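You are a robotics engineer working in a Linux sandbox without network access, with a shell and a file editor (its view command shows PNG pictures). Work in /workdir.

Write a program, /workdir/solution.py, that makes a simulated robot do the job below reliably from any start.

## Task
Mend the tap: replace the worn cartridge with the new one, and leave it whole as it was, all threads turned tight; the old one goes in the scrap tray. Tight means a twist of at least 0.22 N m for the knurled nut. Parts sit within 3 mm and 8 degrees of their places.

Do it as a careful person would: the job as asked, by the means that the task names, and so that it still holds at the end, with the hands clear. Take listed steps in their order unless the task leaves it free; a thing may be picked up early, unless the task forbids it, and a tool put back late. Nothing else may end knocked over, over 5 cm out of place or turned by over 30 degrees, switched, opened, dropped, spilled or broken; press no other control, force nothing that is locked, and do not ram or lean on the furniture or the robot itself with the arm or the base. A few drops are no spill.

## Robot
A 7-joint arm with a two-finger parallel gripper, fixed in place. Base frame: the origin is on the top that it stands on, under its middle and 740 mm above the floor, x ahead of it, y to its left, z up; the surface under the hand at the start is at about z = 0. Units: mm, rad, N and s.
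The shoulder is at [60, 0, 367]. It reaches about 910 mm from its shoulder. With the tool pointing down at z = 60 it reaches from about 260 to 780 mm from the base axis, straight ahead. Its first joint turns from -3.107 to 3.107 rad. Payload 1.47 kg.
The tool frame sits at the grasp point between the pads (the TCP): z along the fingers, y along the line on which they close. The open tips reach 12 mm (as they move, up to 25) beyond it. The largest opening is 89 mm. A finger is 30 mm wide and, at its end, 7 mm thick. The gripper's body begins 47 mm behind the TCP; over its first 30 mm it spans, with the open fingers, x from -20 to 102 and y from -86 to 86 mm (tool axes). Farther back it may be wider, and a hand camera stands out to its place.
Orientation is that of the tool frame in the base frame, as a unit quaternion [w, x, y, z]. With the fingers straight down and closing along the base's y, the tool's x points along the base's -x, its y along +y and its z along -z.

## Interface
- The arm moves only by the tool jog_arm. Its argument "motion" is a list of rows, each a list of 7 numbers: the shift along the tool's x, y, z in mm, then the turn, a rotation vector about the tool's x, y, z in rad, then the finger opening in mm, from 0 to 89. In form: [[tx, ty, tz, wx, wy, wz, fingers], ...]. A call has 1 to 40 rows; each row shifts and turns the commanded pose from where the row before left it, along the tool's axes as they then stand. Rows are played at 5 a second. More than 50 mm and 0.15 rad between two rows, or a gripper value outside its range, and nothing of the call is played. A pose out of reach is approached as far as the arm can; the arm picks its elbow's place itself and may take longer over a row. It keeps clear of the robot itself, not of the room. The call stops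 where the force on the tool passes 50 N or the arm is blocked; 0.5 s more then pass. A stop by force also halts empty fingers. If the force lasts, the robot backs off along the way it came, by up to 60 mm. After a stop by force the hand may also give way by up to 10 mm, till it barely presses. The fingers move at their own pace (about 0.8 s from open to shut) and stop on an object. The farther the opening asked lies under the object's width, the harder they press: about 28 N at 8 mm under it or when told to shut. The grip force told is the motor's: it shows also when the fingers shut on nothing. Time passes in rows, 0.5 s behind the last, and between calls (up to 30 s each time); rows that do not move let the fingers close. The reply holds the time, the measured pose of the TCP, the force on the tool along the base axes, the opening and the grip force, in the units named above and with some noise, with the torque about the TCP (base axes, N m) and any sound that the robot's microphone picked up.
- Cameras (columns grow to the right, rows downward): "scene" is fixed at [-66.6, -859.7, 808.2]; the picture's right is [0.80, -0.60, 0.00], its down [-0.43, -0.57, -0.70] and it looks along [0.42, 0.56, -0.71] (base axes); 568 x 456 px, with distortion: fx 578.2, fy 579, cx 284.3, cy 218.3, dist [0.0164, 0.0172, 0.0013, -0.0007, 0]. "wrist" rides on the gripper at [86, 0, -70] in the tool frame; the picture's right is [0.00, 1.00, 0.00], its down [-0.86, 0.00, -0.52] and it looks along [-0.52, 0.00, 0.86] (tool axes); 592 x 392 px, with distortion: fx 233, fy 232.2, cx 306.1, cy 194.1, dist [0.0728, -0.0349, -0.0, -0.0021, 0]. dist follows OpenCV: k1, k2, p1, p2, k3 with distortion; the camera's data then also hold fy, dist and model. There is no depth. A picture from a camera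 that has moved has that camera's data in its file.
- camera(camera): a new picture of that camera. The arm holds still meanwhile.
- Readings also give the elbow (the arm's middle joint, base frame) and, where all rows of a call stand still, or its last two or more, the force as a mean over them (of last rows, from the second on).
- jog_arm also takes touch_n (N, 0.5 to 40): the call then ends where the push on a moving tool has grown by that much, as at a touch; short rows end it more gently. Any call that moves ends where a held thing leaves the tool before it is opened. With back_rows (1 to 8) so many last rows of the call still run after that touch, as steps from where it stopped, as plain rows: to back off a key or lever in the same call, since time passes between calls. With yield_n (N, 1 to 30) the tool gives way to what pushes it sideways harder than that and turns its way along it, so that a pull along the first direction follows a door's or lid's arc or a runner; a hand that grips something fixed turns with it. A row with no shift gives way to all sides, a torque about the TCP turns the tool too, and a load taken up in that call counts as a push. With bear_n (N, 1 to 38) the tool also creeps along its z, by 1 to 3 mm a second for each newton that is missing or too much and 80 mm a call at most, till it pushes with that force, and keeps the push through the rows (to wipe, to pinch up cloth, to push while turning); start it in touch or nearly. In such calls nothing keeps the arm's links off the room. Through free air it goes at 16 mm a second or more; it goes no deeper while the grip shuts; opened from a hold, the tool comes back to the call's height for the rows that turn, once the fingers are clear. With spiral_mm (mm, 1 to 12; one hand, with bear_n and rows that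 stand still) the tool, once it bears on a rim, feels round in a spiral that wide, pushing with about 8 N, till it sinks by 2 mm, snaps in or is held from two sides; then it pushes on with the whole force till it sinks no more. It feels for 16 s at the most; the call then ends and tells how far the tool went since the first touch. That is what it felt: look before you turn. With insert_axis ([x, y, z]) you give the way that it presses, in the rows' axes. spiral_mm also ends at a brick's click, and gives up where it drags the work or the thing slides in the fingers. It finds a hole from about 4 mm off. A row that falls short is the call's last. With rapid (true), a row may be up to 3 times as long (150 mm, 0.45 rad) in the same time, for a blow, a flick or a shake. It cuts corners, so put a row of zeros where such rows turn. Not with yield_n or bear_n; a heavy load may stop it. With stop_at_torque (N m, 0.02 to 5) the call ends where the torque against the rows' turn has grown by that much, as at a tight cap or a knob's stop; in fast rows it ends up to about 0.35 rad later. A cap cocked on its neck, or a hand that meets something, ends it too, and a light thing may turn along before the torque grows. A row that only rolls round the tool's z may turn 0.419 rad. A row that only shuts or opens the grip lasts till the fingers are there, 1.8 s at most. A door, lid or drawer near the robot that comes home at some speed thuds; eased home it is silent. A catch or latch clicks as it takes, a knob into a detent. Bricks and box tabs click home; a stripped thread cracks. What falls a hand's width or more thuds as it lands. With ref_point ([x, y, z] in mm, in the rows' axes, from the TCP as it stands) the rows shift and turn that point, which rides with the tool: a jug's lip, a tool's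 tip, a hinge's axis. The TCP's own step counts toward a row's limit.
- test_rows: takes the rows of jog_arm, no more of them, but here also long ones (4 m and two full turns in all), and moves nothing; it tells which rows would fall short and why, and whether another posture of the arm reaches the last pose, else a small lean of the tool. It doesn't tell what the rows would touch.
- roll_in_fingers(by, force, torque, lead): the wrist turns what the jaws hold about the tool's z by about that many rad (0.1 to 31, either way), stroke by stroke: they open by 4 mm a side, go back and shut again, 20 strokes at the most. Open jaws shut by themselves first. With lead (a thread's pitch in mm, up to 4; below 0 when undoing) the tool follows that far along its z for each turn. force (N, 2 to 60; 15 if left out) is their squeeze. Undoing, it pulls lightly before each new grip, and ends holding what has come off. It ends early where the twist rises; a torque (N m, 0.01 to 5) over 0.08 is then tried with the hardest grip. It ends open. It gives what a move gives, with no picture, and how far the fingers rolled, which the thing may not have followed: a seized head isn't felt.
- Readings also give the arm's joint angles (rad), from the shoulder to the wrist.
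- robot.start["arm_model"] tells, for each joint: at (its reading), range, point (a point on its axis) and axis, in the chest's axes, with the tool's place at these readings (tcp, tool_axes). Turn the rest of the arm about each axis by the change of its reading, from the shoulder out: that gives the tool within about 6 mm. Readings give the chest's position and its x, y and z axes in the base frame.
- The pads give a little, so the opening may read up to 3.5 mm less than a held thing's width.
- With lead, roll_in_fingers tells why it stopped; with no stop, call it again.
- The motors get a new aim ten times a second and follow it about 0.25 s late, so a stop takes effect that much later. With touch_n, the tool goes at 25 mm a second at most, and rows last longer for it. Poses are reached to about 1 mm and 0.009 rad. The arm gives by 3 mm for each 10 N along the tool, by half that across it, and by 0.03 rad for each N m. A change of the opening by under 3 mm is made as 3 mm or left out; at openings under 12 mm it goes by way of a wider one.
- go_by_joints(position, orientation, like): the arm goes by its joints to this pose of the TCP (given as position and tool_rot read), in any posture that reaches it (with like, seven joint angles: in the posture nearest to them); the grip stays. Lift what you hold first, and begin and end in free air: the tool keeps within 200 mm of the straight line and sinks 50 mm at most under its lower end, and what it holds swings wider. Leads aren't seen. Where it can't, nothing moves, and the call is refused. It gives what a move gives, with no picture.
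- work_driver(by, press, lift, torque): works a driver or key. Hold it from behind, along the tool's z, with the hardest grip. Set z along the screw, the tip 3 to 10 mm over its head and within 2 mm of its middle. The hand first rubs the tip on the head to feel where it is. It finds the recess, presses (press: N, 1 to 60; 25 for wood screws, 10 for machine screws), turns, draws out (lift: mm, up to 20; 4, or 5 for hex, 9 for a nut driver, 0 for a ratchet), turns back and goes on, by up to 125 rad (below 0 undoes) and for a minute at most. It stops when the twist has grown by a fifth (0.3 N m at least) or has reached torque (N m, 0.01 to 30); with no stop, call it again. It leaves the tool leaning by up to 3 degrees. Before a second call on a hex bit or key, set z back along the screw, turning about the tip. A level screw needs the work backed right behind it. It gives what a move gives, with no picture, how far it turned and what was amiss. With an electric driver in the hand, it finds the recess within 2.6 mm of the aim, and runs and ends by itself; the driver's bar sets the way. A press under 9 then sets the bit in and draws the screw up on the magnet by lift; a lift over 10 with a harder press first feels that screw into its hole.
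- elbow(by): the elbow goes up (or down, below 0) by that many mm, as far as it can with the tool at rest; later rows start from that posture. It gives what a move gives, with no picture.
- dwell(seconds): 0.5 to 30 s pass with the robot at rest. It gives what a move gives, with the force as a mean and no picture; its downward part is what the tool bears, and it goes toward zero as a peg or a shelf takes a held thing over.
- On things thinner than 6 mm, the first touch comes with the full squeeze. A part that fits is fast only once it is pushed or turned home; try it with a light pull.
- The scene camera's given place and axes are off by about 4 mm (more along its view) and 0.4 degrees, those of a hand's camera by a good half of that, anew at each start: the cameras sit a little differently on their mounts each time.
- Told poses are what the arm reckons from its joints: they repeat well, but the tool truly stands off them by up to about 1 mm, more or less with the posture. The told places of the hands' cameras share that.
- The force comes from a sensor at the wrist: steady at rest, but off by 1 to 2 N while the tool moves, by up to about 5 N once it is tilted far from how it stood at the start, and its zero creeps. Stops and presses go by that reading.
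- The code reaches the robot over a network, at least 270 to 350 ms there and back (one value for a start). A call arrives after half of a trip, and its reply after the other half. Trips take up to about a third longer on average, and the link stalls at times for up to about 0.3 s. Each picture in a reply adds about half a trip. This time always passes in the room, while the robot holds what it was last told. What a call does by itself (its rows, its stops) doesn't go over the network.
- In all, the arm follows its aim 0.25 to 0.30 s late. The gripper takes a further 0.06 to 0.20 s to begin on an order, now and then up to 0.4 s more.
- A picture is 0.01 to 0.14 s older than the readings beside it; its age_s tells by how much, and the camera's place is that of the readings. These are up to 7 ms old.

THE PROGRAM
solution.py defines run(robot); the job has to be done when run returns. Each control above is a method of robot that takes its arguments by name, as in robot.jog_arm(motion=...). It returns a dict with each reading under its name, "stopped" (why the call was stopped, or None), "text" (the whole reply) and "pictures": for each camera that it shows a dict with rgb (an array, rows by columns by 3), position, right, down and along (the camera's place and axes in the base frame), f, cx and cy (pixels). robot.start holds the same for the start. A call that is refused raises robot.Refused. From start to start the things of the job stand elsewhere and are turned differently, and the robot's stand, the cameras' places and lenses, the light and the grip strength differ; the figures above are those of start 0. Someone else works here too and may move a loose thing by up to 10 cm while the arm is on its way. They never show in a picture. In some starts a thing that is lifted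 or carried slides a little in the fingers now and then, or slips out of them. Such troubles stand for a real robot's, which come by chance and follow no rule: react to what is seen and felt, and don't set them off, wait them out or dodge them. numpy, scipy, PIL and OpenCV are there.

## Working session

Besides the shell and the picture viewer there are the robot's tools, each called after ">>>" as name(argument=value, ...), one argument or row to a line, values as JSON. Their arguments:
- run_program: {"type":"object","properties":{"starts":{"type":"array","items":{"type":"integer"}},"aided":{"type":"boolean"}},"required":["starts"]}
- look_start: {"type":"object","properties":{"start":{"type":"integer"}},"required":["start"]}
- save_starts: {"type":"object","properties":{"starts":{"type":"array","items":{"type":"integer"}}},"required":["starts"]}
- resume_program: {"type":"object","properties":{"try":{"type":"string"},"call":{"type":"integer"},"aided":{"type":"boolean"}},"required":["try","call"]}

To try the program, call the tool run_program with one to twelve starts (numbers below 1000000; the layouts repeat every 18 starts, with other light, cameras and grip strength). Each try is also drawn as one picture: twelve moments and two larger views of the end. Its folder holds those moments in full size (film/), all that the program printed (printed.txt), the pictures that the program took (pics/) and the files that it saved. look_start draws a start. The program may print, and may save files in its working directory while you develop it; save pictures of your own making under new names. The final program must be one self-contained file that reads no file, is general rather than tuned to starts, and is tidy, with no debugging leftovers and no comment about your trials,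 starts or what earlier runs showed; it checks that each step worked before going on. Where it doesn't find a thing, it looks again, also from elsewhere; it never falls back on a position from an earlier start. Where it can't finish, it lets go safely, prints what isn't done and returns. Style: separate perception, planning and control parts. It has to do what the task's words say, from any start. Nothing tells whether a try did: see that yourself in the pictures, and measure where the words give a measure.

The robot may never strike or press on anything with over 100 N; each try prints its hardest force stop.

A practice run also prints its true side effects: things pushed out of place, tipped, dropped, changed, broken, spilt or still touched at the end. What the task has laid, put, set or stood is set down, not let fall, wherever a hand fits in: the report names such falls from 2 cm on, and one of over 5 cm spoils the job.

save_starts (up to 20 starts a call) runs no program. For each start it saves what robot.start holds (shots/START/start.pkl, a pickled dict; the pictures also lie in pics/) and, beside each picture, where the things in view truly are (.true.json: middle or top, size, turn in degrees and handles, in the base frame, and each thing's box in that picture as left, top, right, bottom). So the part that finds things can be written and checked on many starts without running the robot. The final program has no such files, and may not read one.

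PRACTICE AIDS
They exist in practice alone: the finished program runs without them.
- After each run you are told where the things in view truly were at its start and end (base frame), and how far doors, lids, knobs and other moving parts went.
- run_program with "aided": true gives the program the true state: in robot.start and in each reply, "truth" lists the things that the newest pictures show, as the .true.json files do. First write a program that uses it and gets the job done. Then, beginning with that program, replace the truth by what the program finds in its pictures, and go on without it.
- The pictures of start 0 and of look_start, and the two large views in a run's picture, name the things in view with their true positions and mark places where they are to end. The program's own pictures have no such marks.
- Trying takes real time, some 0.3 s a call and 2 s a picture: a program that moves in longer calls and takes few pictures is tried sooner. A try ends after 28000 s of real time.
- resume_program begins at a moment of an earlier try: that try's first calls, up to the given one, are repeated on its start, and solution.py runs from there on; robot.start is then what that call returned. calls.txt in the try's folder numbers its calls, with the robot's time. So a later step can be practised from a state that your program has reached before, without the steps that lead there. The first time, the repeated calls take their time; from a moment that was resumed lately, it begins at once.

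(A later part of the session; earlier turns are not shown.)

```bash
cd /workdir && cat src/c_fit* | head -420
```

```text
# An outline is a line on a thing across which one colour channel falls off, going outward.
CHANNELS = {"grey": (1 / 3, 1 / 3, 1 / 3), "wood": (1.0, 0.0, 0.0), "steel": (0.0, 0.0, 1.0), "red": (1.0, -0.5, -0.5),
            "blue": (-0.5, -0.5, 1.0), "yellow": (0.5, 0.5, -1.0), "brown": (1.0, -1.0, 0.0)}
ANY = "any"     # in place of a channel: the colour changes in some way


@dataclass
class Outline:
    points: np.ndarray
    along: np.ndarray
    outward: np.ndarray
    channel: str
    either_way: bool = False    # the channel may also rise
    weight: float = 1.0

    def only(self, keep):
        return replace(self, points=self.points[keep], along=self.along[keep], outward=self.outward[keep])

    def seen(self, view, pose):
        """Its pixels in a view, and their outward normals."""
        pixels, along, outward = (view.project(pose.at(self.points + shift))
                                  for shift in (0, 0.5 * self.along, 0.5 * self.outward))
        normals = (along - pixels)[:, ::-1] * [1, -1]
        normals /= np.linalg.norm(normals, axis=1, keepdims=True) + 1e-9
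        return pixels, normals * np.sign(np.sum(normals * (outward - pixels), 1))[:, None]


def circle(centre, radius, channel, count=48, inward=False, **more):
    angles = np.linspace(0, 2 * np.pi, count, endpoint=False)
    radial = np.column_stack([np.cos(angles), np.sin(angles), np.zeros(count)])
    return Outline(centre + radius * radial, np.cross(UP, radial), -radial if inward else radial, channel, **more)


def segment(start, end, outward, channel, count, **more):
    start, end = np.array(start, float), np.array(end, float)
    along = (end - start) / np.linalg.norm(end - start)
    return Outline(np.linspace(start, end, count), np.tile(along, (count, 1)), np.tile(outward, (count, 1)),
                   channel, **more)


def dot_outlines(height):
    return [circle([0, -DOT_OFFSET, height], 3.0, "red", 16, weight=1.5),
            circle([0, DOT_OFFSET, height], 3.0, "blue", 16, weight=1.5)]


def tap_outlines(eye):
    """The handle's dots, and those top edges of the board that stand out clearly from eye."""
    outlines = dot_outlines(HANDLE.home + DOT_HEIGHT)
    for axis in (0, 1):
        for sign in (-1, 1):
            outward, along = sign * np.eye(3)[axis], np.eye(3)[1 - axis]
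            middle = outward * BOARD_HALF[axis] + UP * BOARD_TOP
            span = along * (BOARD_HALF[1 - axis] - 8)
            slant = (eye - middle) @ outward / (eye[2] - BOARD_TOP)
            if not -0.01 < slant < 0.3:
                edge = segment(middle - span, middle + span, outward, "wood", 20 if axis else 40)
                outlines.append(edge.only(np.abs(edge.points[:, 1]) > 45))
    return outlines


def facing(ring, eye, low, high):
    """The arc of a circle that faces eye by between low and high, as a cosine."""
    share = ring.points[:, :2] @ eye[:2] / np.hypot(*ring.points[0, :2]) / np.hypot(*eye[:2])
    return ring.only((low <= share) & (share <= high))


def cartridge_outlines(part, eye):
    """The visible edges of the body and the collar."""
    colour = "blue" if part is NEW else "brown"
    across = np.cross(UP, eye) / np.hypot(*eye[:2])
    if np.hypot(*eye[:2]) < 0.2 * eye[2]:
        outlines = [circle([0, 0, 32], 16.5, colour)]
    else:
        outlines = [segment(side * 16.5 + 4 * UP, side * 16.5 + 28 * UP, side, colour, 8) for side in (across, -across)]
        outlines += [facing(circle([0, 0, 0.2], 16.5, colour), eye, 0.3, 1),
                     facing(circle([0, 0, 44.9], 11.7, "grey", either_way=True), eye, -0.85, -0.1)]
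    if part is NEW:
        outlines.append(facing(circle([0, 0, 31.8], 12.3, colour, inward=True), eye, 0.3, 1))
    return outlines


def part_outlines(part, eye):
    """What can be seen of a part from eye, which is given in the part's own frame."""
    if part is HANDLE:
        lever = [segment([45, y, 24], [70, y, 26], [0, np.sign(y), 0], "grey", 8, either_way=True, weight=0.5)
                 for y in (-8.5, 8.5)]
        return dot_outlines(DOT_HEIGHT) + [circle([0, 0, 28], 17.0, "grey", 32, either_way=True, weight=0.5)] + lever
    if part is DOME:
        return [circle([0, 0, 28], 12.85, "steel", inward=True), circle([0, 0, 28], 18.7, "grey", either_way=True),
                facing(circle([0, 0, 19.8], 26.8, "grey", either_way=True), eye, 0.4, 1)]
    if part is NUT:
        return [circle([0, 0, 16], 12.3, "yellow", inward=True), circle([0, 0, 15.6], 23.8, "yellow")]
    return cartridge_outlines(part, eye)


@cache
def section(part):
    """The solid of a part's round body, as a raster over radius and height in half millimetres."""
    raster = np.zeros((64, 144), np.uint8)
    cv2.fillPoly(raster, [np.round(2 * np.array(part.profile)[:, ::-1] + [2, 0]).astype(np.int32)], 1)
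    return cv2.erode(raster, np.ones((3, 3), np.uint8)) > 0


def handle_details(eye):
    """The three edges of the lever that face eye, and the dots or the socket."""
    faces = np.sign(np.cross(LEVER[1] - LEVER[0], eye - LEVER[0])[[0, 2, 1]] * [0, 1, -1])
    sides = faces * LEVER_HALF * [[0, 1, 1], [0, 1, -1], [0, -1, 1]]
    pieces = [segment(*(LEVER + side), side, ANY, 16) for side in sides]
    if eye[2] > DOT_HEIGHT + 0.25 * np.hypot(*eye[:2]):
        pieces += dot_outlines(DOT_HEIGHT)
    if eye[2] < -0.25 * np.hypot(*eye[:2]):
        corners = np.array([[1, 1, 0], [-1, 1, 0], [-1, -1, 0], [1, -1, 0], [1, 1, 0]]) * SOCKET_HALF
        pieces += [segment(start, end, start + end, ANY, 5) for start, end in zip(corners, corners[1:])]
    return pieces


def body_outline(part, eye):
    """The creases and the silhouette of a part that can be seen from eye, however it lies."""
    pieces = []
    for (r0, z0), (r1, z1) in zip(part.profile, part.profile[1:] + part.profile[:1]):
        if r0:
            pieces.append(circle([0, 0, z0], r0, ANY, int(1.6 * r0)))
        if z1 > z0 and r0:
            cosine = (r0 + (z0 - eye[2]) * (r0 - r1) / (z1 - z0)) / (np.hypot(*eye[:2]) + 1e-6)
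            for side in (-1, 1) * bool(abs(cosine) < 1):
                radial = turn_z(np.arctan2(eye[1], eye[0]) + side * np.arccos(cosine))[:, 0]
                ends = r0 * radial + z0 * UP, r1 * radial + z1 * UP
                pieces.append(segment(*ends, radial, ANY, int((z1 - z0) / 3) + 1))
    if part is HANDLE:
        pieces += handle_details(eye)
    outline = Outline(*(np.concatenate([getattr(piece, field) for piece in pieces])
                        for field in ("points", "along", "outward")), ANY)
    sight = (eye - outline.points) / np.linalg.norm(eye - outline.points, axis=1, keepdims=True)
    rays = outline.points[:, None] + np.arange(1, 56, 1.3)[:, None] * sight[:, None]
    radius, height = np.hypot(rays[..., 0], rays[..., 1]), rays[..., 2]
    hidden = section(part)[np.clip(2 * radius + 0.5, 0, 63).astype(int), np.clip(2 * height + 2.5, 0, 143).astype(int)]
    return outline.only(~hidden.any(1))


class Edges:
    """Where the picture has the edges that belong to the outlines of a thing near a pose."""

    def __init__(self, view, pose, outlines, reach):
        steps = np.arange(-reach - 1.5, reach + 1.6, 0.5)
        found = []
        for outline in outlines:
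            pixels, normals = outline.seen(view, pose)
            profile = view.sample(view.rgb, pixels[:, None] + steps[:, None] * normals[:, None])
            fall = (profile[:, :-4] + profile[:, 1:-3] - profile[:, 3:-1] - profile[:, 4:]) / 2
            fall = np.abs(fall).mean(-1) if outline.channel is ANY else fall @ CHANNELS[outline.channel]
            fall = np.abs(fall) if outline.either_way else fall
            offsets = steps[2:-2]
            peak = 1 + np.argmax((fall * (1 - 0.4 * (offsets / (reach + 0.5)) ** 2))[:, 1:-1], 1)
            before, top, after = (fall[np.arange(len(peak)), peak + k] for k in (-1, 0, 1))
            offset = offsets[peak] + 0.25 * np.clip((after - before) / (2 * top - before - after + 1e-6), -1, 1)
            clear = (top > 3.5) & (top >= before) & (top >= after) & view.shows(pose.at(outline.points), reach + 3)
            found.append((outline.points, pixels + offset[:, None] * normals, normals,
                          clear * np.clip(top / 15, 0, 1) * outline.weight))
        self.view = view
        self.points, self.pixels, self.normals, self.weights = map(np.concatenate, zip(*found))

    def misses(self, pose, camera=None):
        return np.sum((self.view.project(pose.at(self.points), camera) - self.pixels) * self.normals, 1)

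    def support(self, pose):
        """The share of the outlines that the picture bears out."""
        return np.mean((self.weights > 0) & (np.abs(self.misses(pose)) < 1.0))


def solve(misses, spread):
    """The change that makes the misses (in pixels) least; spread tells what change to expect."""
    spread = np.asarray(spread, float)

    def terms(scaled):
        miss = misses(scaled * spread) / 0.4
        return np.append(np.sign(miss) * np.sqrt(np.log1p(miss ** 2)), scaled)
    return least_squares(terms, np.zeros(len(spread)), method="lm", max_nfev=30 * len(spread)).x * spread


def calibrate(views, tap, mount):
    """Fits the tap's place and the camera's place on the hand to views of the whole tap."""
    for reach in (6, 4, 2, 2):
        edges = [Edges(view, tap, tap_outlines(tap.local(view.camera.p)), reach) for view in views]

        def changed(change):
            return tap @ Pose.of(*change[:2], 0, change[2]), mount.nudged(change[3:])

        def misses(change):
            pose, trial = changed(change)
            return np.concatenate([e.weights * e.misses(pose, e.view.hand @ trial) for e in edges]) / (reach / 2)
        tap, mount = changed(solve(misses, [10, 10, 0.05, 3, 3, 5, 0.006, 0.006, 0.006]))
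        for view in views:
            view.camera = view.hand @ mount
    return tap, mount, np.median([e.support(tap) for e in edges])


def find_dots(views, centre, reach, height):
    """Best place for the handle's pair of dots at a height: their middle and yaw, and a score."""
    grid = level_grid(centre, reach, 1.0, height)
    marks = []
    for view in views:
        log = view.sample(view.log, view.project(grid))
        spots = cv2.GaussianBlur(log, (0, 0), 1.3) - cv2.GaussianBlur(log, (0, 0), 5.0)
        marks.append([spots[..., 0] - spots[..., 1:].max(-1), spots[..., 2] - spots[..., :2].max(-1)])
    red, blue = np.mean(marks, 0)
    best = (None, -np.inf)
    for yaw in np.radians(np.arange(0, 360, 10)):
        dx, dy, _ = turn_z(yaw) @ [0, DOT_OFFSET, 0]
        score = np.minimum(*(cv2.warpAffine(image, np.array([[1, 0, sign * dy], [0, 1, sign * dx]]), image.shape[::-1])
                             for image, sign in ((red, 1), (blue, -1))))
        index = np.unravel_index(score.argmax(), score.shape)
        if score[index] > best[1]:
            best = (Pose.of(*grid[index], yaw), score[index])
    return best


# How far a part may be from where it is thought to be: shifts and turns in the hand's axes.
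STANDING = (4, 4, 0, 0, 0, 0.1)
ON_AXIS = (0, 0, 4, 0, 0, 0.1)
ASKEW = (3, 3, 6, 0.1, 0.1, 0.2)
SUNK = (0.3, 1, 4, 0, 0, 0.03)
SWUNG = (0.3, 1, 4, 0, 0.05, 0.03)
KNOCKED = (2, 1, 4, 0, 0.05, 0.03)


def fit_part(view, part, pose, spread, reaches=(5, 2.5, 1.5)):
    """Draws a part's pose onto its edges in a view; returns the pose and how well it is borne out."""
    spread = np.array(spread, float) * [1, 1, 1, 1, 1, part is HANDLE]
    for reach in reaches:
        edges = Edges(view, pose, part_outlines(part, pose.local(view.camera.p)), reach)
        frame = Pose(pose.at(UP * part.height), view.hand.R)
        within = frame.inverse() @ pose
        change = solve(lambda c: edges.weights * edges.misses(frame.nudged(c) @ within) / max(reach / 2, 1), spread)
        pose = frame.nudged(change) @ within
    return pose, edges.support(pose)


def find_slide(view, part, pose):
    """The pose of a held part that may have slid or swung between the pads, and its support.

    One view tells depth badly, so a slide across the fingers is believed only on much better support.
    """
    outlines = part_outlines(part, pose.local(view.camera.p))

    def likeliest(across):
        guesses = [pose.shifted(view.hand.R @ [x, 0, z]) for x in across for z in np.arange(-18, 22, 3)]
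        return sorted(guesses, key=lambda guess: -Edges(view, guess, outlines, 3).weights.sum())
    best = fit_part(view, part, pose, SUNK)
    for guesses, spread, gain in ((likeliest([0])[:2], SUNK, 0.1), ([pose], SWUNG, 0.12),
                                  (likeliest(np.arange(-18, 19, 3))[:4], KNOCKED, 0.2)):
        for guess in guesses:
            fit = fit_part(view, part, guess, spread, reaches=(5, 2.5, 1.5, 1.5))
            if fit[1] > best[1] + gain:
                best = fit
    return best


def find_on_tap(view, part, tap):
    """The likeliest pose of a part that sits about upright on the tap, and its support."""
    return max((fit_part(view, part, tap.shifted(UP * height), ASKEW, reaches=(8, 5, 2.5, 1.5))
                for height in (part.rest, part.entry, part.entry + 12)), key=lambda fit: fit[1])


def ring_contrast(image, step, inside, outside):
    """For each cell of a level grid, the mean over one ring round it less that over another."""
    radius = np.linalg.norm(level_grid((0, 0), max(inside + outside), step, 0), axis=-1)
    plus, minus = ((low <= radius) & (radius <= high) for low, high in (inside, outside))
    return fftconvolve(image, plus / plus.sum() - minus / minus.sum(), "same")


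def peaks(grid, score, allowed, size):
    """The allowed points of a grid where the score is the highest in a window, the best first."""
    chosen = allowed & (score == ndimage.maximum_filter(score, size))
    return grid[chosen][np.argsort(-score[chosen])]


def round_marks(view, part, centre, reach, ground):
    """A few places where the view shows the colours of a round part that stands on the ground."""
    if part is NUT:
        image, height, inside, outside = view.yellow, 16, (14, 21), (32, 40)
    elif part is DOME:
        image, height, inside, outside = view.log[..., 2], 28, (14, 17.5), (0, 10)
    else:
        image, height, inside, outside = view.blue if part is NEW else view.wood, 18, (0, 16), (38, 46)
    grid = level_grid(centre, reach + 40, 1.5, ground + height)
    score = ring_contrast(view.sample(image, view.project(grid)), 1.5, inside, outside)
    near = view.shows(grid, 8) & (np.linalg.norm(grid[..., :2] - centre[:2], axis=-1) < reach)
    return [Pose.of(*point[:2], ground) for point in peaks(grid, score, near & (score > 0.15), 21)[:6]]


def find_part(view, part, centre, reach, ground):
    """A part that stands on the ground within reach of centre: its pose and support, or None and 0."""
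    if part is HANDLE:
        dots, score = find_dots([view], centre, reach, ground + DOT_HEIGHT)
        guesses = [dots.shifted(-UP * DOT_HEIGHT)] if score > 0.12 else []
    else:
        guesses = round_marks(view, part, centre, reach, ground)
    fits = [fit_part(view, part, guess, STANDING) for guess in guesses]
    return max(fits, key=lambda fit: fit[1], default=(None, 0.0))


def colour_of(view, part):
    """The pixels that may belong to a part."""
    return view.yellow if part is NUT else view.blue if part is NEW else view.wood if part is WORN else view.steel


def find_strays(view, part, centre, reach, in_sight):
    """Points of the table, the likeliest first, where a view shows a patch of a part's colour and size.

    in_sight tells for points whether nothing that is known stands between them and the camera.
    """
    grid = level_grid(centre, reach, 4.0, 14.0)
    patches = view.sample(colour_of(view, part), view.project(grid)) * view.shows(grid)
    patches[patches > 0] *= in_sight(grid[patches > 0], view)
    score = ring_contrast(patches, 4.0, (0, part.radius), (48, 60))
    return peaks(grid * [1, 1, 0], score, score > 0.2, 13)


@cache
def skin_points(part):
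    """Points on the part that have its colour."""
    corners = np.array(part.profile[:3] if part is NEW else part.profile, float)
    middles = (corners[1:] + corners[:-1]) / 2
    rings = [circle([0, 0, height], 0.92 * radius, ANY, 10).points for radius, height in middles]
    return np.concatenate(rings + [np.linspace(*LEVER, 25)] * (part is HANDLE))


def likeness(views, part, pose, shifts=np.zeros((1, 3)), wide=False):
    """How well the views agree with a part at a pose, for each of some shifts of it."""
    total = 0.0
    for view in views:
        pixels, normals = body_outline(part, pose.local(view.camera.p)).seen(view, pose)
        layers = np.round(np.arctan2(normals[:, 1], normals[:, 0]) * 8 / np.pi).astype(int) % 8
        middle = pose.at(UP * WAIST)
        moves = view.project(middle + shifts) - view.project(middle)
        ridges = view.wide_ridges if wide else view.ridges
        total += mean_at([ridges[layer] for layer in layers], pixels, moves)
        skin = view.project(pose.at(skin_points(part)))
        total += 0.3 * mean_at([colour_of(view, part)] * len(skin), skin, moves)
    return total / len(views)


def mean_at(images, pixels, moves):
    """The mean over the pixels, each in its own image, for each of some moves of all of them."""
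    moves = np.clip(moves.round(), -80, 80).astype(int)
    low, size = moves.min(0), np.ptp(moves, axis=0) + 1
    total = np.zeros(size[::-1], np.float32)
    for image, (column, row) in zip(images, pixels.round().astype(int) + low):
        patch = image[max(row, 0):max(row + size[1], 0), max(column, 0):max(column + size[0], 0)]
        total[max(-row, 0):max(-row, 0) + patch.shape[0], max(-column, 0):max(-column, 0) + patch.shape[1]] += patch
    return total[moves[:, 1] - low[1], moves[:, 0] - low[0]] / len(pixels)


def fit_body(views, part, pose):
    """Draws a part's pose onto its edges in several views."""
    for reach in (5, 3, 2):
        edges = [Edges(view, pose, [body_outline(part, pose.local(view.camera.p))], reach) for view in views]
        frame = pose @ Pose.of(0, 0, WAIST)

        def changed(change):
            return frame.nudged(change) @ Pose.of(0, 0, -WAIST)
        pose = changed(solve(lambda c: np.concatenate([e.weights * e.misses(changed(c)) for e in edges]) / reach,
                             (3, 3, 3, 0.1, 0.1, 0.1 * (part is HANDLE))))
    return pose


def part_points(part):
    """Points on the corners of a part."""
    points = [circle([0, 0, height], radius, "grey", 8).points for radius, height in part.profile if radius]
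    return np.concatenate(points + [np.linspace(*LEVER, 4) + side * LEVER_HALF for side in (-1, 1)] * (part is HANDLE))


def underside(part, pose):
    return pose.at(part_points(part))[:, 2].min()


def attitudes(part, perched):
    """Turns with which a part may rest: the whole handle in four ways, a round part leaning any way.

    A part that is perched on the tap is about upright, and a cartridge does not stand on its stem.
    """
    if part is HANDLE:
        rests = Rotation.from_euler("YXZ", [[0, 0, 0], [177, 0, 0], [0, 90, -9], [0, -90, 9]], degrees=True).as_matrix()
        counts = [48] * 4
    else:
        tilts = np.radians([0, 25, 50, 72, 90, 108, 130] + [155, 180] * (part not in CARTRIDGES))
        rests, counts = map(turn_y, tilts), np.maximum(np.round(32 * np.sin(tilts)), 1).astype(int)
    return [turn_z(2 * np.pi * step / count) @ rest for rest, count in zip(rests, counts) for step in range(count)
            if rest[2, 2] > 0.6 or not perched]


def resting_guesses(views, part, point):
    """The likeliest poses of a part that stands, lies or leans near a point and a little over it."""
    flat = level_grid((0, 0), 30, 2.0, 0).reshape(-1, 3)
    shifts = np.concatenate([flat + UP * lift for lift in (0, 4, 8, 13, 18, 23)])
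    guesses = {}
    for turn in attitudes(part, perched=point[2] > 60):
        pose = Pose(point, turn) @ Pose.of(0, 0, -WAIST)
        pose = pose.shifted(UP * (point[2] - underside(part, pose)))
        scores = likeness(views, part, pose, shifts, wide=True)
        guesses[pose.shifted(shifts[scores.argmax()])] = scores.max() - 0.03 * abs(np.sin(2 * pose.tilt))
    return sorted(guesses, key=guesses.get)[-10:]


def lever_guesses(views, hubs):
    """The likeliest poses of the handle for some poses of its hub, which looks much the same either way up."""
    hubs = hubs + [hub @ Pose.of(0, 0, HUB.profile[-1][1], 0, np.pi) for hub in hubs]
    guesses = [hub @ Pose.of(0, 0, 0, yaw) for hub in hubs for yaw in np.radians(np.arange(0, 360, 6))]
    guesses = [guess for guess in guesses if underside(HANDLE, guess) > -10]
    return sorted(guesses, key=lambda guess: likeness(views, HANDLE, guess, wide=True)[0])[-10:]


def halo(pixels):
    """A ring of pixels a little outside the hull of some."""
    hull = cv2.convexHull(pixels.astype(np.float32))[:, 0]
    ring = np.linspace(hull, np.roll(hull, -1, 0), 6, endpoint=False).reshape(-1, 2)
    outward = ring - hull.mean(0)
    return ring + 6 * outward / (np.linalg.norm(outward, axis=1, keepdims=True) + 1e-6)
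```

```bash
cd /workdir && sed -n 421,480p src/c_fit.py; cat src/d_plan.py | head -330
```

```text
def clearness(views, part, pose):
    """How much better the views bear out a part's edges and colour at a pose than a little beside it."""
    beside = [pose.shifted(shift) for shift in circle(np.zeros(3), 7.0, ANY, 6).points]
    found = []
    for view in views:
        outline = body_outline(part, pose.local(view.camera.p))
        support, *chance = (Edges(view, trial, [outline], 2).support(trial) for trial in [pose] + beside)
        areas = view.project(pose.at(skin_points(part))), halo(view.project(pose.at(part_points(part))))
        colours = [view.sample(colour_of(view, part), pixels[None]).mean() for pixels in areas]
        found.append([support - np.mean(chance), *colours])
    gain, inside, outside = np.mean(found, 0)
    return gain * min(inside / 0.5, 1) + 0.3 * (inside - outside)


def best_fits(views, part, guesses):
    """The guesses drawn onto the part's edges, the best first."""
    fits = [fit_body(views, part, guess) for guess in guesses]
    return sorted(fits, key=lambda fit: -likeness(views, part, fit)[0] - clearness(views, part, fit))


def find_body(views, part, point):
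    """The pose of a part near a point, however it lies, and its clearness."""
    found = []
    for _ in range(2):
        guesses = resting_guesses(views, part, point)
        if part is HANDLE:
            guesses += lever_guesses(views, best_fits(views, HUB, resting_guesses(views, HUB, point))[:2])
        found = best_fits(views, part, guesses + found)[:1]
        aside = (found[0].at(UP * WAIST) - point) * [1, 1, 0]
        if np.linalg.norm(aside) < 15:
            break
        point = point + aside
    return found[0], clearness(views, part, found[0])


def find_lug(views, pose):
    """The new cartridge's pose with x along its lug, a white block on the blue body, and a score."""
    yaws = np.radians(np.arange(0, 360, 2))
    radial = np.column_stack([np.cos(yaws), np.sin(yaws), 0 * yaws])
    total, weights = 0.0, 0.3
    for view in views:
        points = pose.p + radial[:, None] * np.array([17.5, 18.5, 19.0, 19.0])[:, None] + np.outer([28, 28, 26, 23], UP)
        light = view.sample(view.rgb[..., 0], view.project(points)).mean(1)
        middle, sides = ndimage.uniform_filter1d(light, 5, mode="wrap"), ndimage.uniform_filter1d(light, 3, mode="wrap")
        contrast = np.log((middle + 15) / (np.maximum(np.roll(sides, 9), np.roll(sides, -9)) + 15))
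        sight = view.camera.p - points[:, 0]
        distance = np.linalg.norm(sight, axis=1)
        weight = (np.sum(sight * radial, 1) / distance > -0.15) * view.shows(points[:, 0]) * (200 / distance) ** 2
        total, weights = total + weight * contrast, weights + weight
    score = total / weights
    return Pose.of(*pose.p, yaws[score.argmax()]), score.max()


# ======================================================================================
# Planning
# ======================================================================================

SHOULDER = np.array([60.0, 0.0, 367.0])
WRIST_HEIGHT, WRIST_OFFSET, ARM_LENGTH = 247.0, 76.0, 632.0
NEAREST_REACH = 200.0
EASY_REACH = (290.0, 630.0)             # between these distances from its axis the arm moves freely
CAMERA_AT = np.array([86.0, 0.0, 70.0])     # in the hand's frame
YAWS = np.radians(np.arange(0, 360, 15))
PITCHES = (-1.05, 0.52)                 # between these the hand and its camera clear the table
CARRY_HEIGHT = 42.0                     # of a carried part over the table
PLAY = 15.0                             # by how much the fingers stand wider than a fallen part
MARGIN = 30.0                           # a hand that is farther from everything counts as clear


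@dataclass(frozen=True)
class Block:
    """A box with rounded edges that stands for a known thing."""
    pose: Pose
    half: tuple
    rounding: float = 0.0

    @staticmethod
    def rod(start, end, radius):
        along = end - start
        turn = Rotation.align_vectors([along], [UP])[0].as_matrix()
        return Block(Pose((start + end) / 2, turn), (0, 0, np.linalg.norm(along) / 2), radius)

    def distance(self, points):
        beyond = np.abs(self.pose.local(points)) - self.half
        return np.linalg.norm(np.maximum(beyond, 0), axis=-1) + np.minimum(beyond.max(-1), 0) - self.rounding


def fixture_blocks(tap):
    """The board, the tap's body and the spout."""
    spout = (tap @ Pose.of(0, 0, 0, SPOUT_YAW)).at(SPOUT_LINE)
    return [Block(tap, (BOARD_HALF[0], BOARD_HALF[1] + 12, BOARD_TOP + 4)),
            Block.rod(tap.p, tap.at([0, 0, 75]), 27.0),
            *(Block.rod(start, end, 12.0) for start, end in zip(spout, spout[1:]))]


def part_blocks(part, pose):
    if part in CARTRIDGES:
        return [Block.rod(pose.at([0, 0, 12]), pose.at([0, 0, 30]), 17.0), Block.rod(pose.p, pose.at([0, 0, 60]), 7.0)]
    rounding = part.height / 2
    blocks = [Block(pose @ Pose.of(0, 0, rounding), (part.radius - rounding,) * 2 + (0,), rounding)]
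    if part is HANDLE:
        blocks.append(Block.rod(*pose.at(LEVER - [5, 0, 1]), 9.0))
    return blocks


def tray_blocks(tray):
    """The four walls."""
    x, y = TRAY_HALF - 2
    return [Block(tray @ Pose.of(*middle, 0), (*half, TRAY_RIM)) for sign in (-1, 1)
            for middle, half in (((sign * x, 0), (2, y)), ((0, sign * y), (x, 2)))]


@cache
def hand_points(opening, steep=False):
    """Points all over the hand, in its own frame; the wrist counts too if the hand leans steeply."""
    side, tip = opening / 2, np.interp(opening, [33, 70, 89], [25.5, 19, 13])
    boxes = [((-38, 38), (-53, 53), (60, 130)), ((-22, 22), (-53, 53), (47, 60)),
             ((-57, -38), (-25, 25), (85, 125)), ((75, 105), (-45, 45), (60, 105)),
             ((38, 75), (-25, 25), (85, 105)), ((-42, 42), (-42, 42), (130, 260))]
    boxes += [((-80, 80), (-105, 105), (210, 310))] * steep
    for sign in (-1, 1):
        boxes += [((-12, 12), (sign * side, sign * (side + 9)), (-tip, 15)),
                  ((-15, 15), (sign * side, sign * (side + 28)), (15, 45)),
                  ((-18, 18), (sign * side, sign * (side + 44)), (45, 72))]
    ticks = ([np.linspace(low, high, int(abs(high - low) / 20) + 2) for low, high in box] for box in boxes)
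    return np.concatenate([np.stack(np.meshgrid(*axes), -1).reshape(-1, 3) for axes in ticks])


class Space:
    """The room over the table; a cell is empty once a camera has seen the table through it."""
    STEP = 12.0
    OVERHANG = 10       # layers in which a thing may stand out over empty cells

    def __init__(self):
        axes = np.arange(-600, 960, self.STEP), np.arange(-900, 900, self.STEP), np.arange(1, 25) * self.STEP
        self.cells = np.stack(np.meshgrid(*axes, indexing="ij"), -1).astype(np.float32)
        self.empty = np.zeros(self.cells.shape[:3], bool)
        self._distances = None

    def carve(self, view, tap):
        """Takes in a view; the board and the tray are low, so they count like the table."""
        low = (view.table | view.red).astype(np.uint8)
        board = tap.at([[x * BOARD_HALF[0], y * BOARD_HALF[1], BOARD_TOP]
                        for x in np.linspace(-1, 1, 5) for y in np.linspace(-1, 1, 9)])
        pixels = view.project(board[view.shows(board)])
        if len(pixels) > 2:
            cv2.fillConvexPoly(low, cv2.convexHull(pixels.round().astype(np.int32)), 1)
        low = np.pad(low, 1)
        index = np.nonzero(~self.empty)
        cells = self.cells[index]
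        column, row = np.clip(view.project(cells).round() + 1, 0, np.array(low.shape[::-1]) - 1).astype(int).T
        sight = view.camera.p - cells
        self.empty[index] = (low[row, column] > 0) & (sight[:, 2] > 0.5 * np.hypot(sight[:, 0], sight[:, 1]))
        self._distances = None

    def explain(self, blocks, margin=22.0):
        """Leaves the cells round known things to their blocks."""
        index = np.nonzero(~self.empty)
        self.empty[index] = np.min([block.distance(self.cells[index]) for block in blocks], 0) < margin
        self._distances = None

    def distance(self, points):
        """How far the points are from all that may be there."""
        if self._distances is None:
            layers = np.arange(self.empty.shape[2] + 5)
            heights = np.where(self.empty.any(-1), self.empty.argmax(-1), self.empty.shape[2])
            taken = layers < ndimage.grey_closing(heights, 3)[..., None]
            taken[..., :self.OVERHANG] |= ~self.empty[..., :self.OVERHANG]
            taken = ndimage.binary_opening(taken, np.ones((2, 2, 1)))
            self._distances = (ndimage.distance_transform_edt(~taken) - 0.7) * self.STEP
        index = (points - self.cells[0, 0, 0]) / self.STEP
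        return ndimage.map_coordinates(self._distances, np.moveaxis(index, -1, 0), order=1, mode="nearest")


def heading(point):
    return np.arctan2(point[..., 1] - SHOULDER[1], point[..., 0] - SHOULDER[0])


def radius_of(point):
    return np.linalg.norm((point - SHOULDER)[..., :2], axis=-1)


def polar(direction, radius, height):
    x, y = SHOULDER[0] + radius * np.cos(direction), SHOULDER[1] + radius * np.sin(direction)
    return np.stack([x, y, np.full_like(x, height)], -1)


def wrist_roll(hand):
    """About where the last joint stands for a hand pose."""
    return wrap(heading(hand.p) - hand.yaw)


def overreach(hand):
    """By how much a hand pose is too far for the arm."""
    wrist = hand.at(UP * WRIST_HEIGHT) - SHOULDER
    along = wrist @ hand.R[:, 2]
    return np.hypot(np.linalg.norm(wrist - along * hand.R[:, 2]) - WRIST_OFFSET, along) - ARM_LENGTH


def strain(points):
    """By how much points are nearer to the arm's axis, or farther from it, than suits the arm."""
    return np.maximum(2 * (EASY_REACH[0] - radius_of(points)), radius_of(points) - EASY_REACH[1]).clip(0)


def in_reach(hand):
    return overreach(hand) < 0 and radius_of(hand.at(UP * WRIST_HEIGHT)) > NEAREST_REACH


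def drawn_in(hand, nearest=0.0):
    """The pose, shifted toward or from the arm's axis until the arm reaches it."""
    outward = polar(heading(hand.p), 1, 0) - polar(0, 0, 0)
    hand = hand.shifted(outward * max(nearest - radius_of(hand.p), 0))
    while overreach(hand) > 0 and radius_of(hand.p) > 300:
        hand = hand.shifted(-outward * (overreach(hand) + 0.5))
    return hand


def at_height(hand, height):
    return hand.shifted(UP * (height - hand.p[2]))


def backed(hand, by):
    return hand @ Pose.of(0, 0, by)


def way_in(hand):
    return [backed(hand, by) for by in (0, 25, 50, 75, 100)]


def is_steep(hand):
    return bool(abs(hand.pitch) > 0.58)


def level(hand):
    return Pose.of(*hand.p, hand.yaw)


def line(start, goal, step):
    """Poses on the straight way; a sideways skew of the start wears off on it."""
    angles = np.array([start.yaw, np.arcsin(start.R[2, 1]), start.pitch])
    shift, turn = goal.p - start.p, wrap([goal.yaw, 0, goal.pitch] - angles)
    count = int(np.ceil(max(np.linalg.norm(shift) / step, np.abs(turn).sum() / 0.125, 1)))
    return [Pose(start.p + share * shift, Rotation.from_euler("ZXY", angles + share * turn).as_matrix())
            for share in np.arange(1, count + 1) / count]


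def joined(start, corners, goal):
    """Poses on straight ways through some corners."""
    poses = [start]
    for pose in corners:
        if np.linalg.norm(pose.p - poses[-1].p) > 3 or abs(wrap(pose.yaw - poses[-1].yaw)) > 0.02:
            poses += line(poses[-1], pose, 36.0)
    return poses[1:] + line(poses[-1], goal, 36.0)


def sweep(start, roll, goal, height, step=35.0):
    """Upright poses on a level arc round the arm's axis; the hand turns the way that its last joint allows."""
    swing = wrap(heading(goal.p) - heading(start.p))
    near, far = radius_of(start.p), radius_of(goal.p)
    turn = swing + roll - wrap(roll + wrist_roll(goal) - wrist_roll(start))
    count = int(np.ceil(max(np.hypot(far - near, swing * max(near, far)) / step, abs(turn) / 0.125, 1)))
    return [drawn_in(Pose.of(*polar(heading(start.p) + share * swing, near + share * (far - near), height),
                             start.yaw + share * turn))
            for share in np.arange(count + 1) / count]


def grasp_pose(part, place, yaw, pitch=0.0):
    """The hand on a part that stands at place; it leans about the middle of its pads."""
    return backed(Pose.of(*place.at(UP * (part.hold - 18)), yaw, pitch), 18)


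def lengthwise(held):
    """Whether a part is held by its two ends."""
    return abs(held.R[1, 2]) > 0.7


def span(part, held):
    """The width of a fallen part between the pads."""
    return part.height if lengthwise(held) else 2 * part.radius


def lean_of(held):
    """The pitch of a part in the hand."""
    return np.pi / 2 if lengthwise(held) else np.arctan2(held.R[0, 2], held.R[2, 2])


def rest_for(part, held):
    """The most nearly upright pitch for a held part to rest with, the hand's pitch for it, and what that lacks."""
    rests = np.pi * np.array([0.5] if lengthwise(held) else [0, 0.5, -0.5, 1])
    pitches = wrap(rests - lean_of(held))
    possible = np.clip(pitches, *PITCHES)
    lacks = np.abs(pitches - possible)
    index = np.argmax(lacks < np.where(rests == 0, part.steady, 0.15))
    return rests[index], possible[index], lacks[index]


def righting_cost(part, place, held):
    """How badly a hold on a part that lies at place serves to stand it up."""
    if part is WORN:
        return 0.0
    rest, pitch, lack = rest_for(part, held)
    no_better = abs(rest) > max(place.tilt - 0.3, 0)
    on_lever = (turn_y(pitch) @ held.R)[2, 0] < -0.3
    return 35 * no_better + (200 * on_lever if part is HANDLE else 120 * lack)


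def holds(part, place):
    """Ways to put the pads on a part as it lies: their height on it, the hand's yaw, and its pitches."""
    pitches = np.array([PITCHES[1], 0.3, 0.0, -0.3, -0.55, -0.8, -1.0])
    height, axis = min(WAIST, part.height / 2 + 3), np.arctan2(*place.R[1::-1, 2])
    if part is HANDLE and abs(place.R[2, 1]) > 0.7:     # on its side: one finger passes the lever by the hub's foot
        return [(0.0, axis, pitches[pitches <= 0]), (0.0, axis + np.pi, pitches[pitches >= 0])]
    if part is HANDLE:
        return [(height, place.yaw + turn, pitches) for turn in (0, np.pi)]
    if np.sin(place.tilt) < LEANING:
        return [(height, yaw, pitches) for yaw in YAWS]
    endwise = [(part.height / 2, axis + turn, pitches) for turn in (-np.pi / 2, np.pi / 2) if abs(place.R[2, 2]) < 0.3]
    return endwise + [(height, axis + turn, pitches) for turn in (0, np.pi)]


class Planner:
    """Knows where things are, and chooses hand poses and ways that keep clear of them."""
    LEANS = (0.0, 0.12, -0.12, 0.22, -0.22, 0.35, -0.35)
    TRAVEL_HEIGHTS = (150.0, 175.0, 200.0, 240.0, 290.0, 345.0)

    def __init__(self):
        self.space = Space()
        self.tap = self.tray = None
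        self.places = {}        # of the parts that are not in the hand
        self.lost = None        # the part that is being looked for; it may be perched on the tap
        self.strangers = []     # blocks for unknown things that were felt
        self.hindered = []      # hand poses that something was in the way of

    def home(self, part):
        return self.tap.shifted(UP * part.home)

    def note(self, part, place, before=None):
        """Notes where a loose part was seen. The dome shows no turn, so it keeps the one that it had before."""
        if part is DOME and before is not None and place.tilt < LEANING:
            place = Pose.of(*place.p, before.yaw)
        self.places[part], self.lost = place, None
        self.space.explain(part_blocks(part, place))

    def off_axis(self, pose):
        return np.hypot(*(pose.p - self.tap.p)[:2])

    def on_tap(self, place):
        return self.off_axis(place) < 15 and place.p[2] > 60

    def in_tray(self, points, margin=0.0):
        return self.tray is not None and np.all(np.abs(self.tray.local(points)[..., :2]) < TRAY_HALF - margin)

    def tray_holds(self, place, margin=0.0):
        """Whether all of the worn cartridge is over the tray."""
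        return self.in_tray(place.at(part_points(WORN)), margin)

    def ground(self, point):
        """The height that a loose part stands at."""
        if np.all(np.abs(self.tap.local(point)[:2]) < BOARD_HALF):
            return BOARD_TOP
        return TRAY_FLOOR if self.in_tray(point) else 0.0

    def blocks(self, without=None):
        blocks = fixture_blocks(self.tap) + self.strangers + (tray_blocks(self.tray) if self.tray else [])
        if self.lost:
            blocks.append(Block.rod(self.tap.p, self.tap.at(UP * (self.lost.entry + self.lost.height - 15)), 25.0))
        return blocks + [block for part, place in self.places.items() if part is not without
                         for block in part_blocks(part, place)]

    def room(self, points):
        """How far points are from all that is known or may be there."""
        return np.min([self.space.distance(points)] + [block.distance(points) for block in self.blocks()], 0)

    def in_sight(self, points, view):
        """Whether only empty room lies between a wrist camera and each of some points near the table."""
        fingers = Block(view.hand @ Pose.of(0, 0, 30), (20, 95, 55))
        rays = points[:, None] + np.linspace(-0.06, 0.9, 25)[:, None] * (view.camera.p - points)[:, None]
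        return np.all(np.minimum(self.room(rays), fingers.distance(rays)) > 3, 1)

    def crowding(self, hands, points, blocks):
        """A cost that is 0 where the points, riding with the hand poses, are clear of everything."""
```

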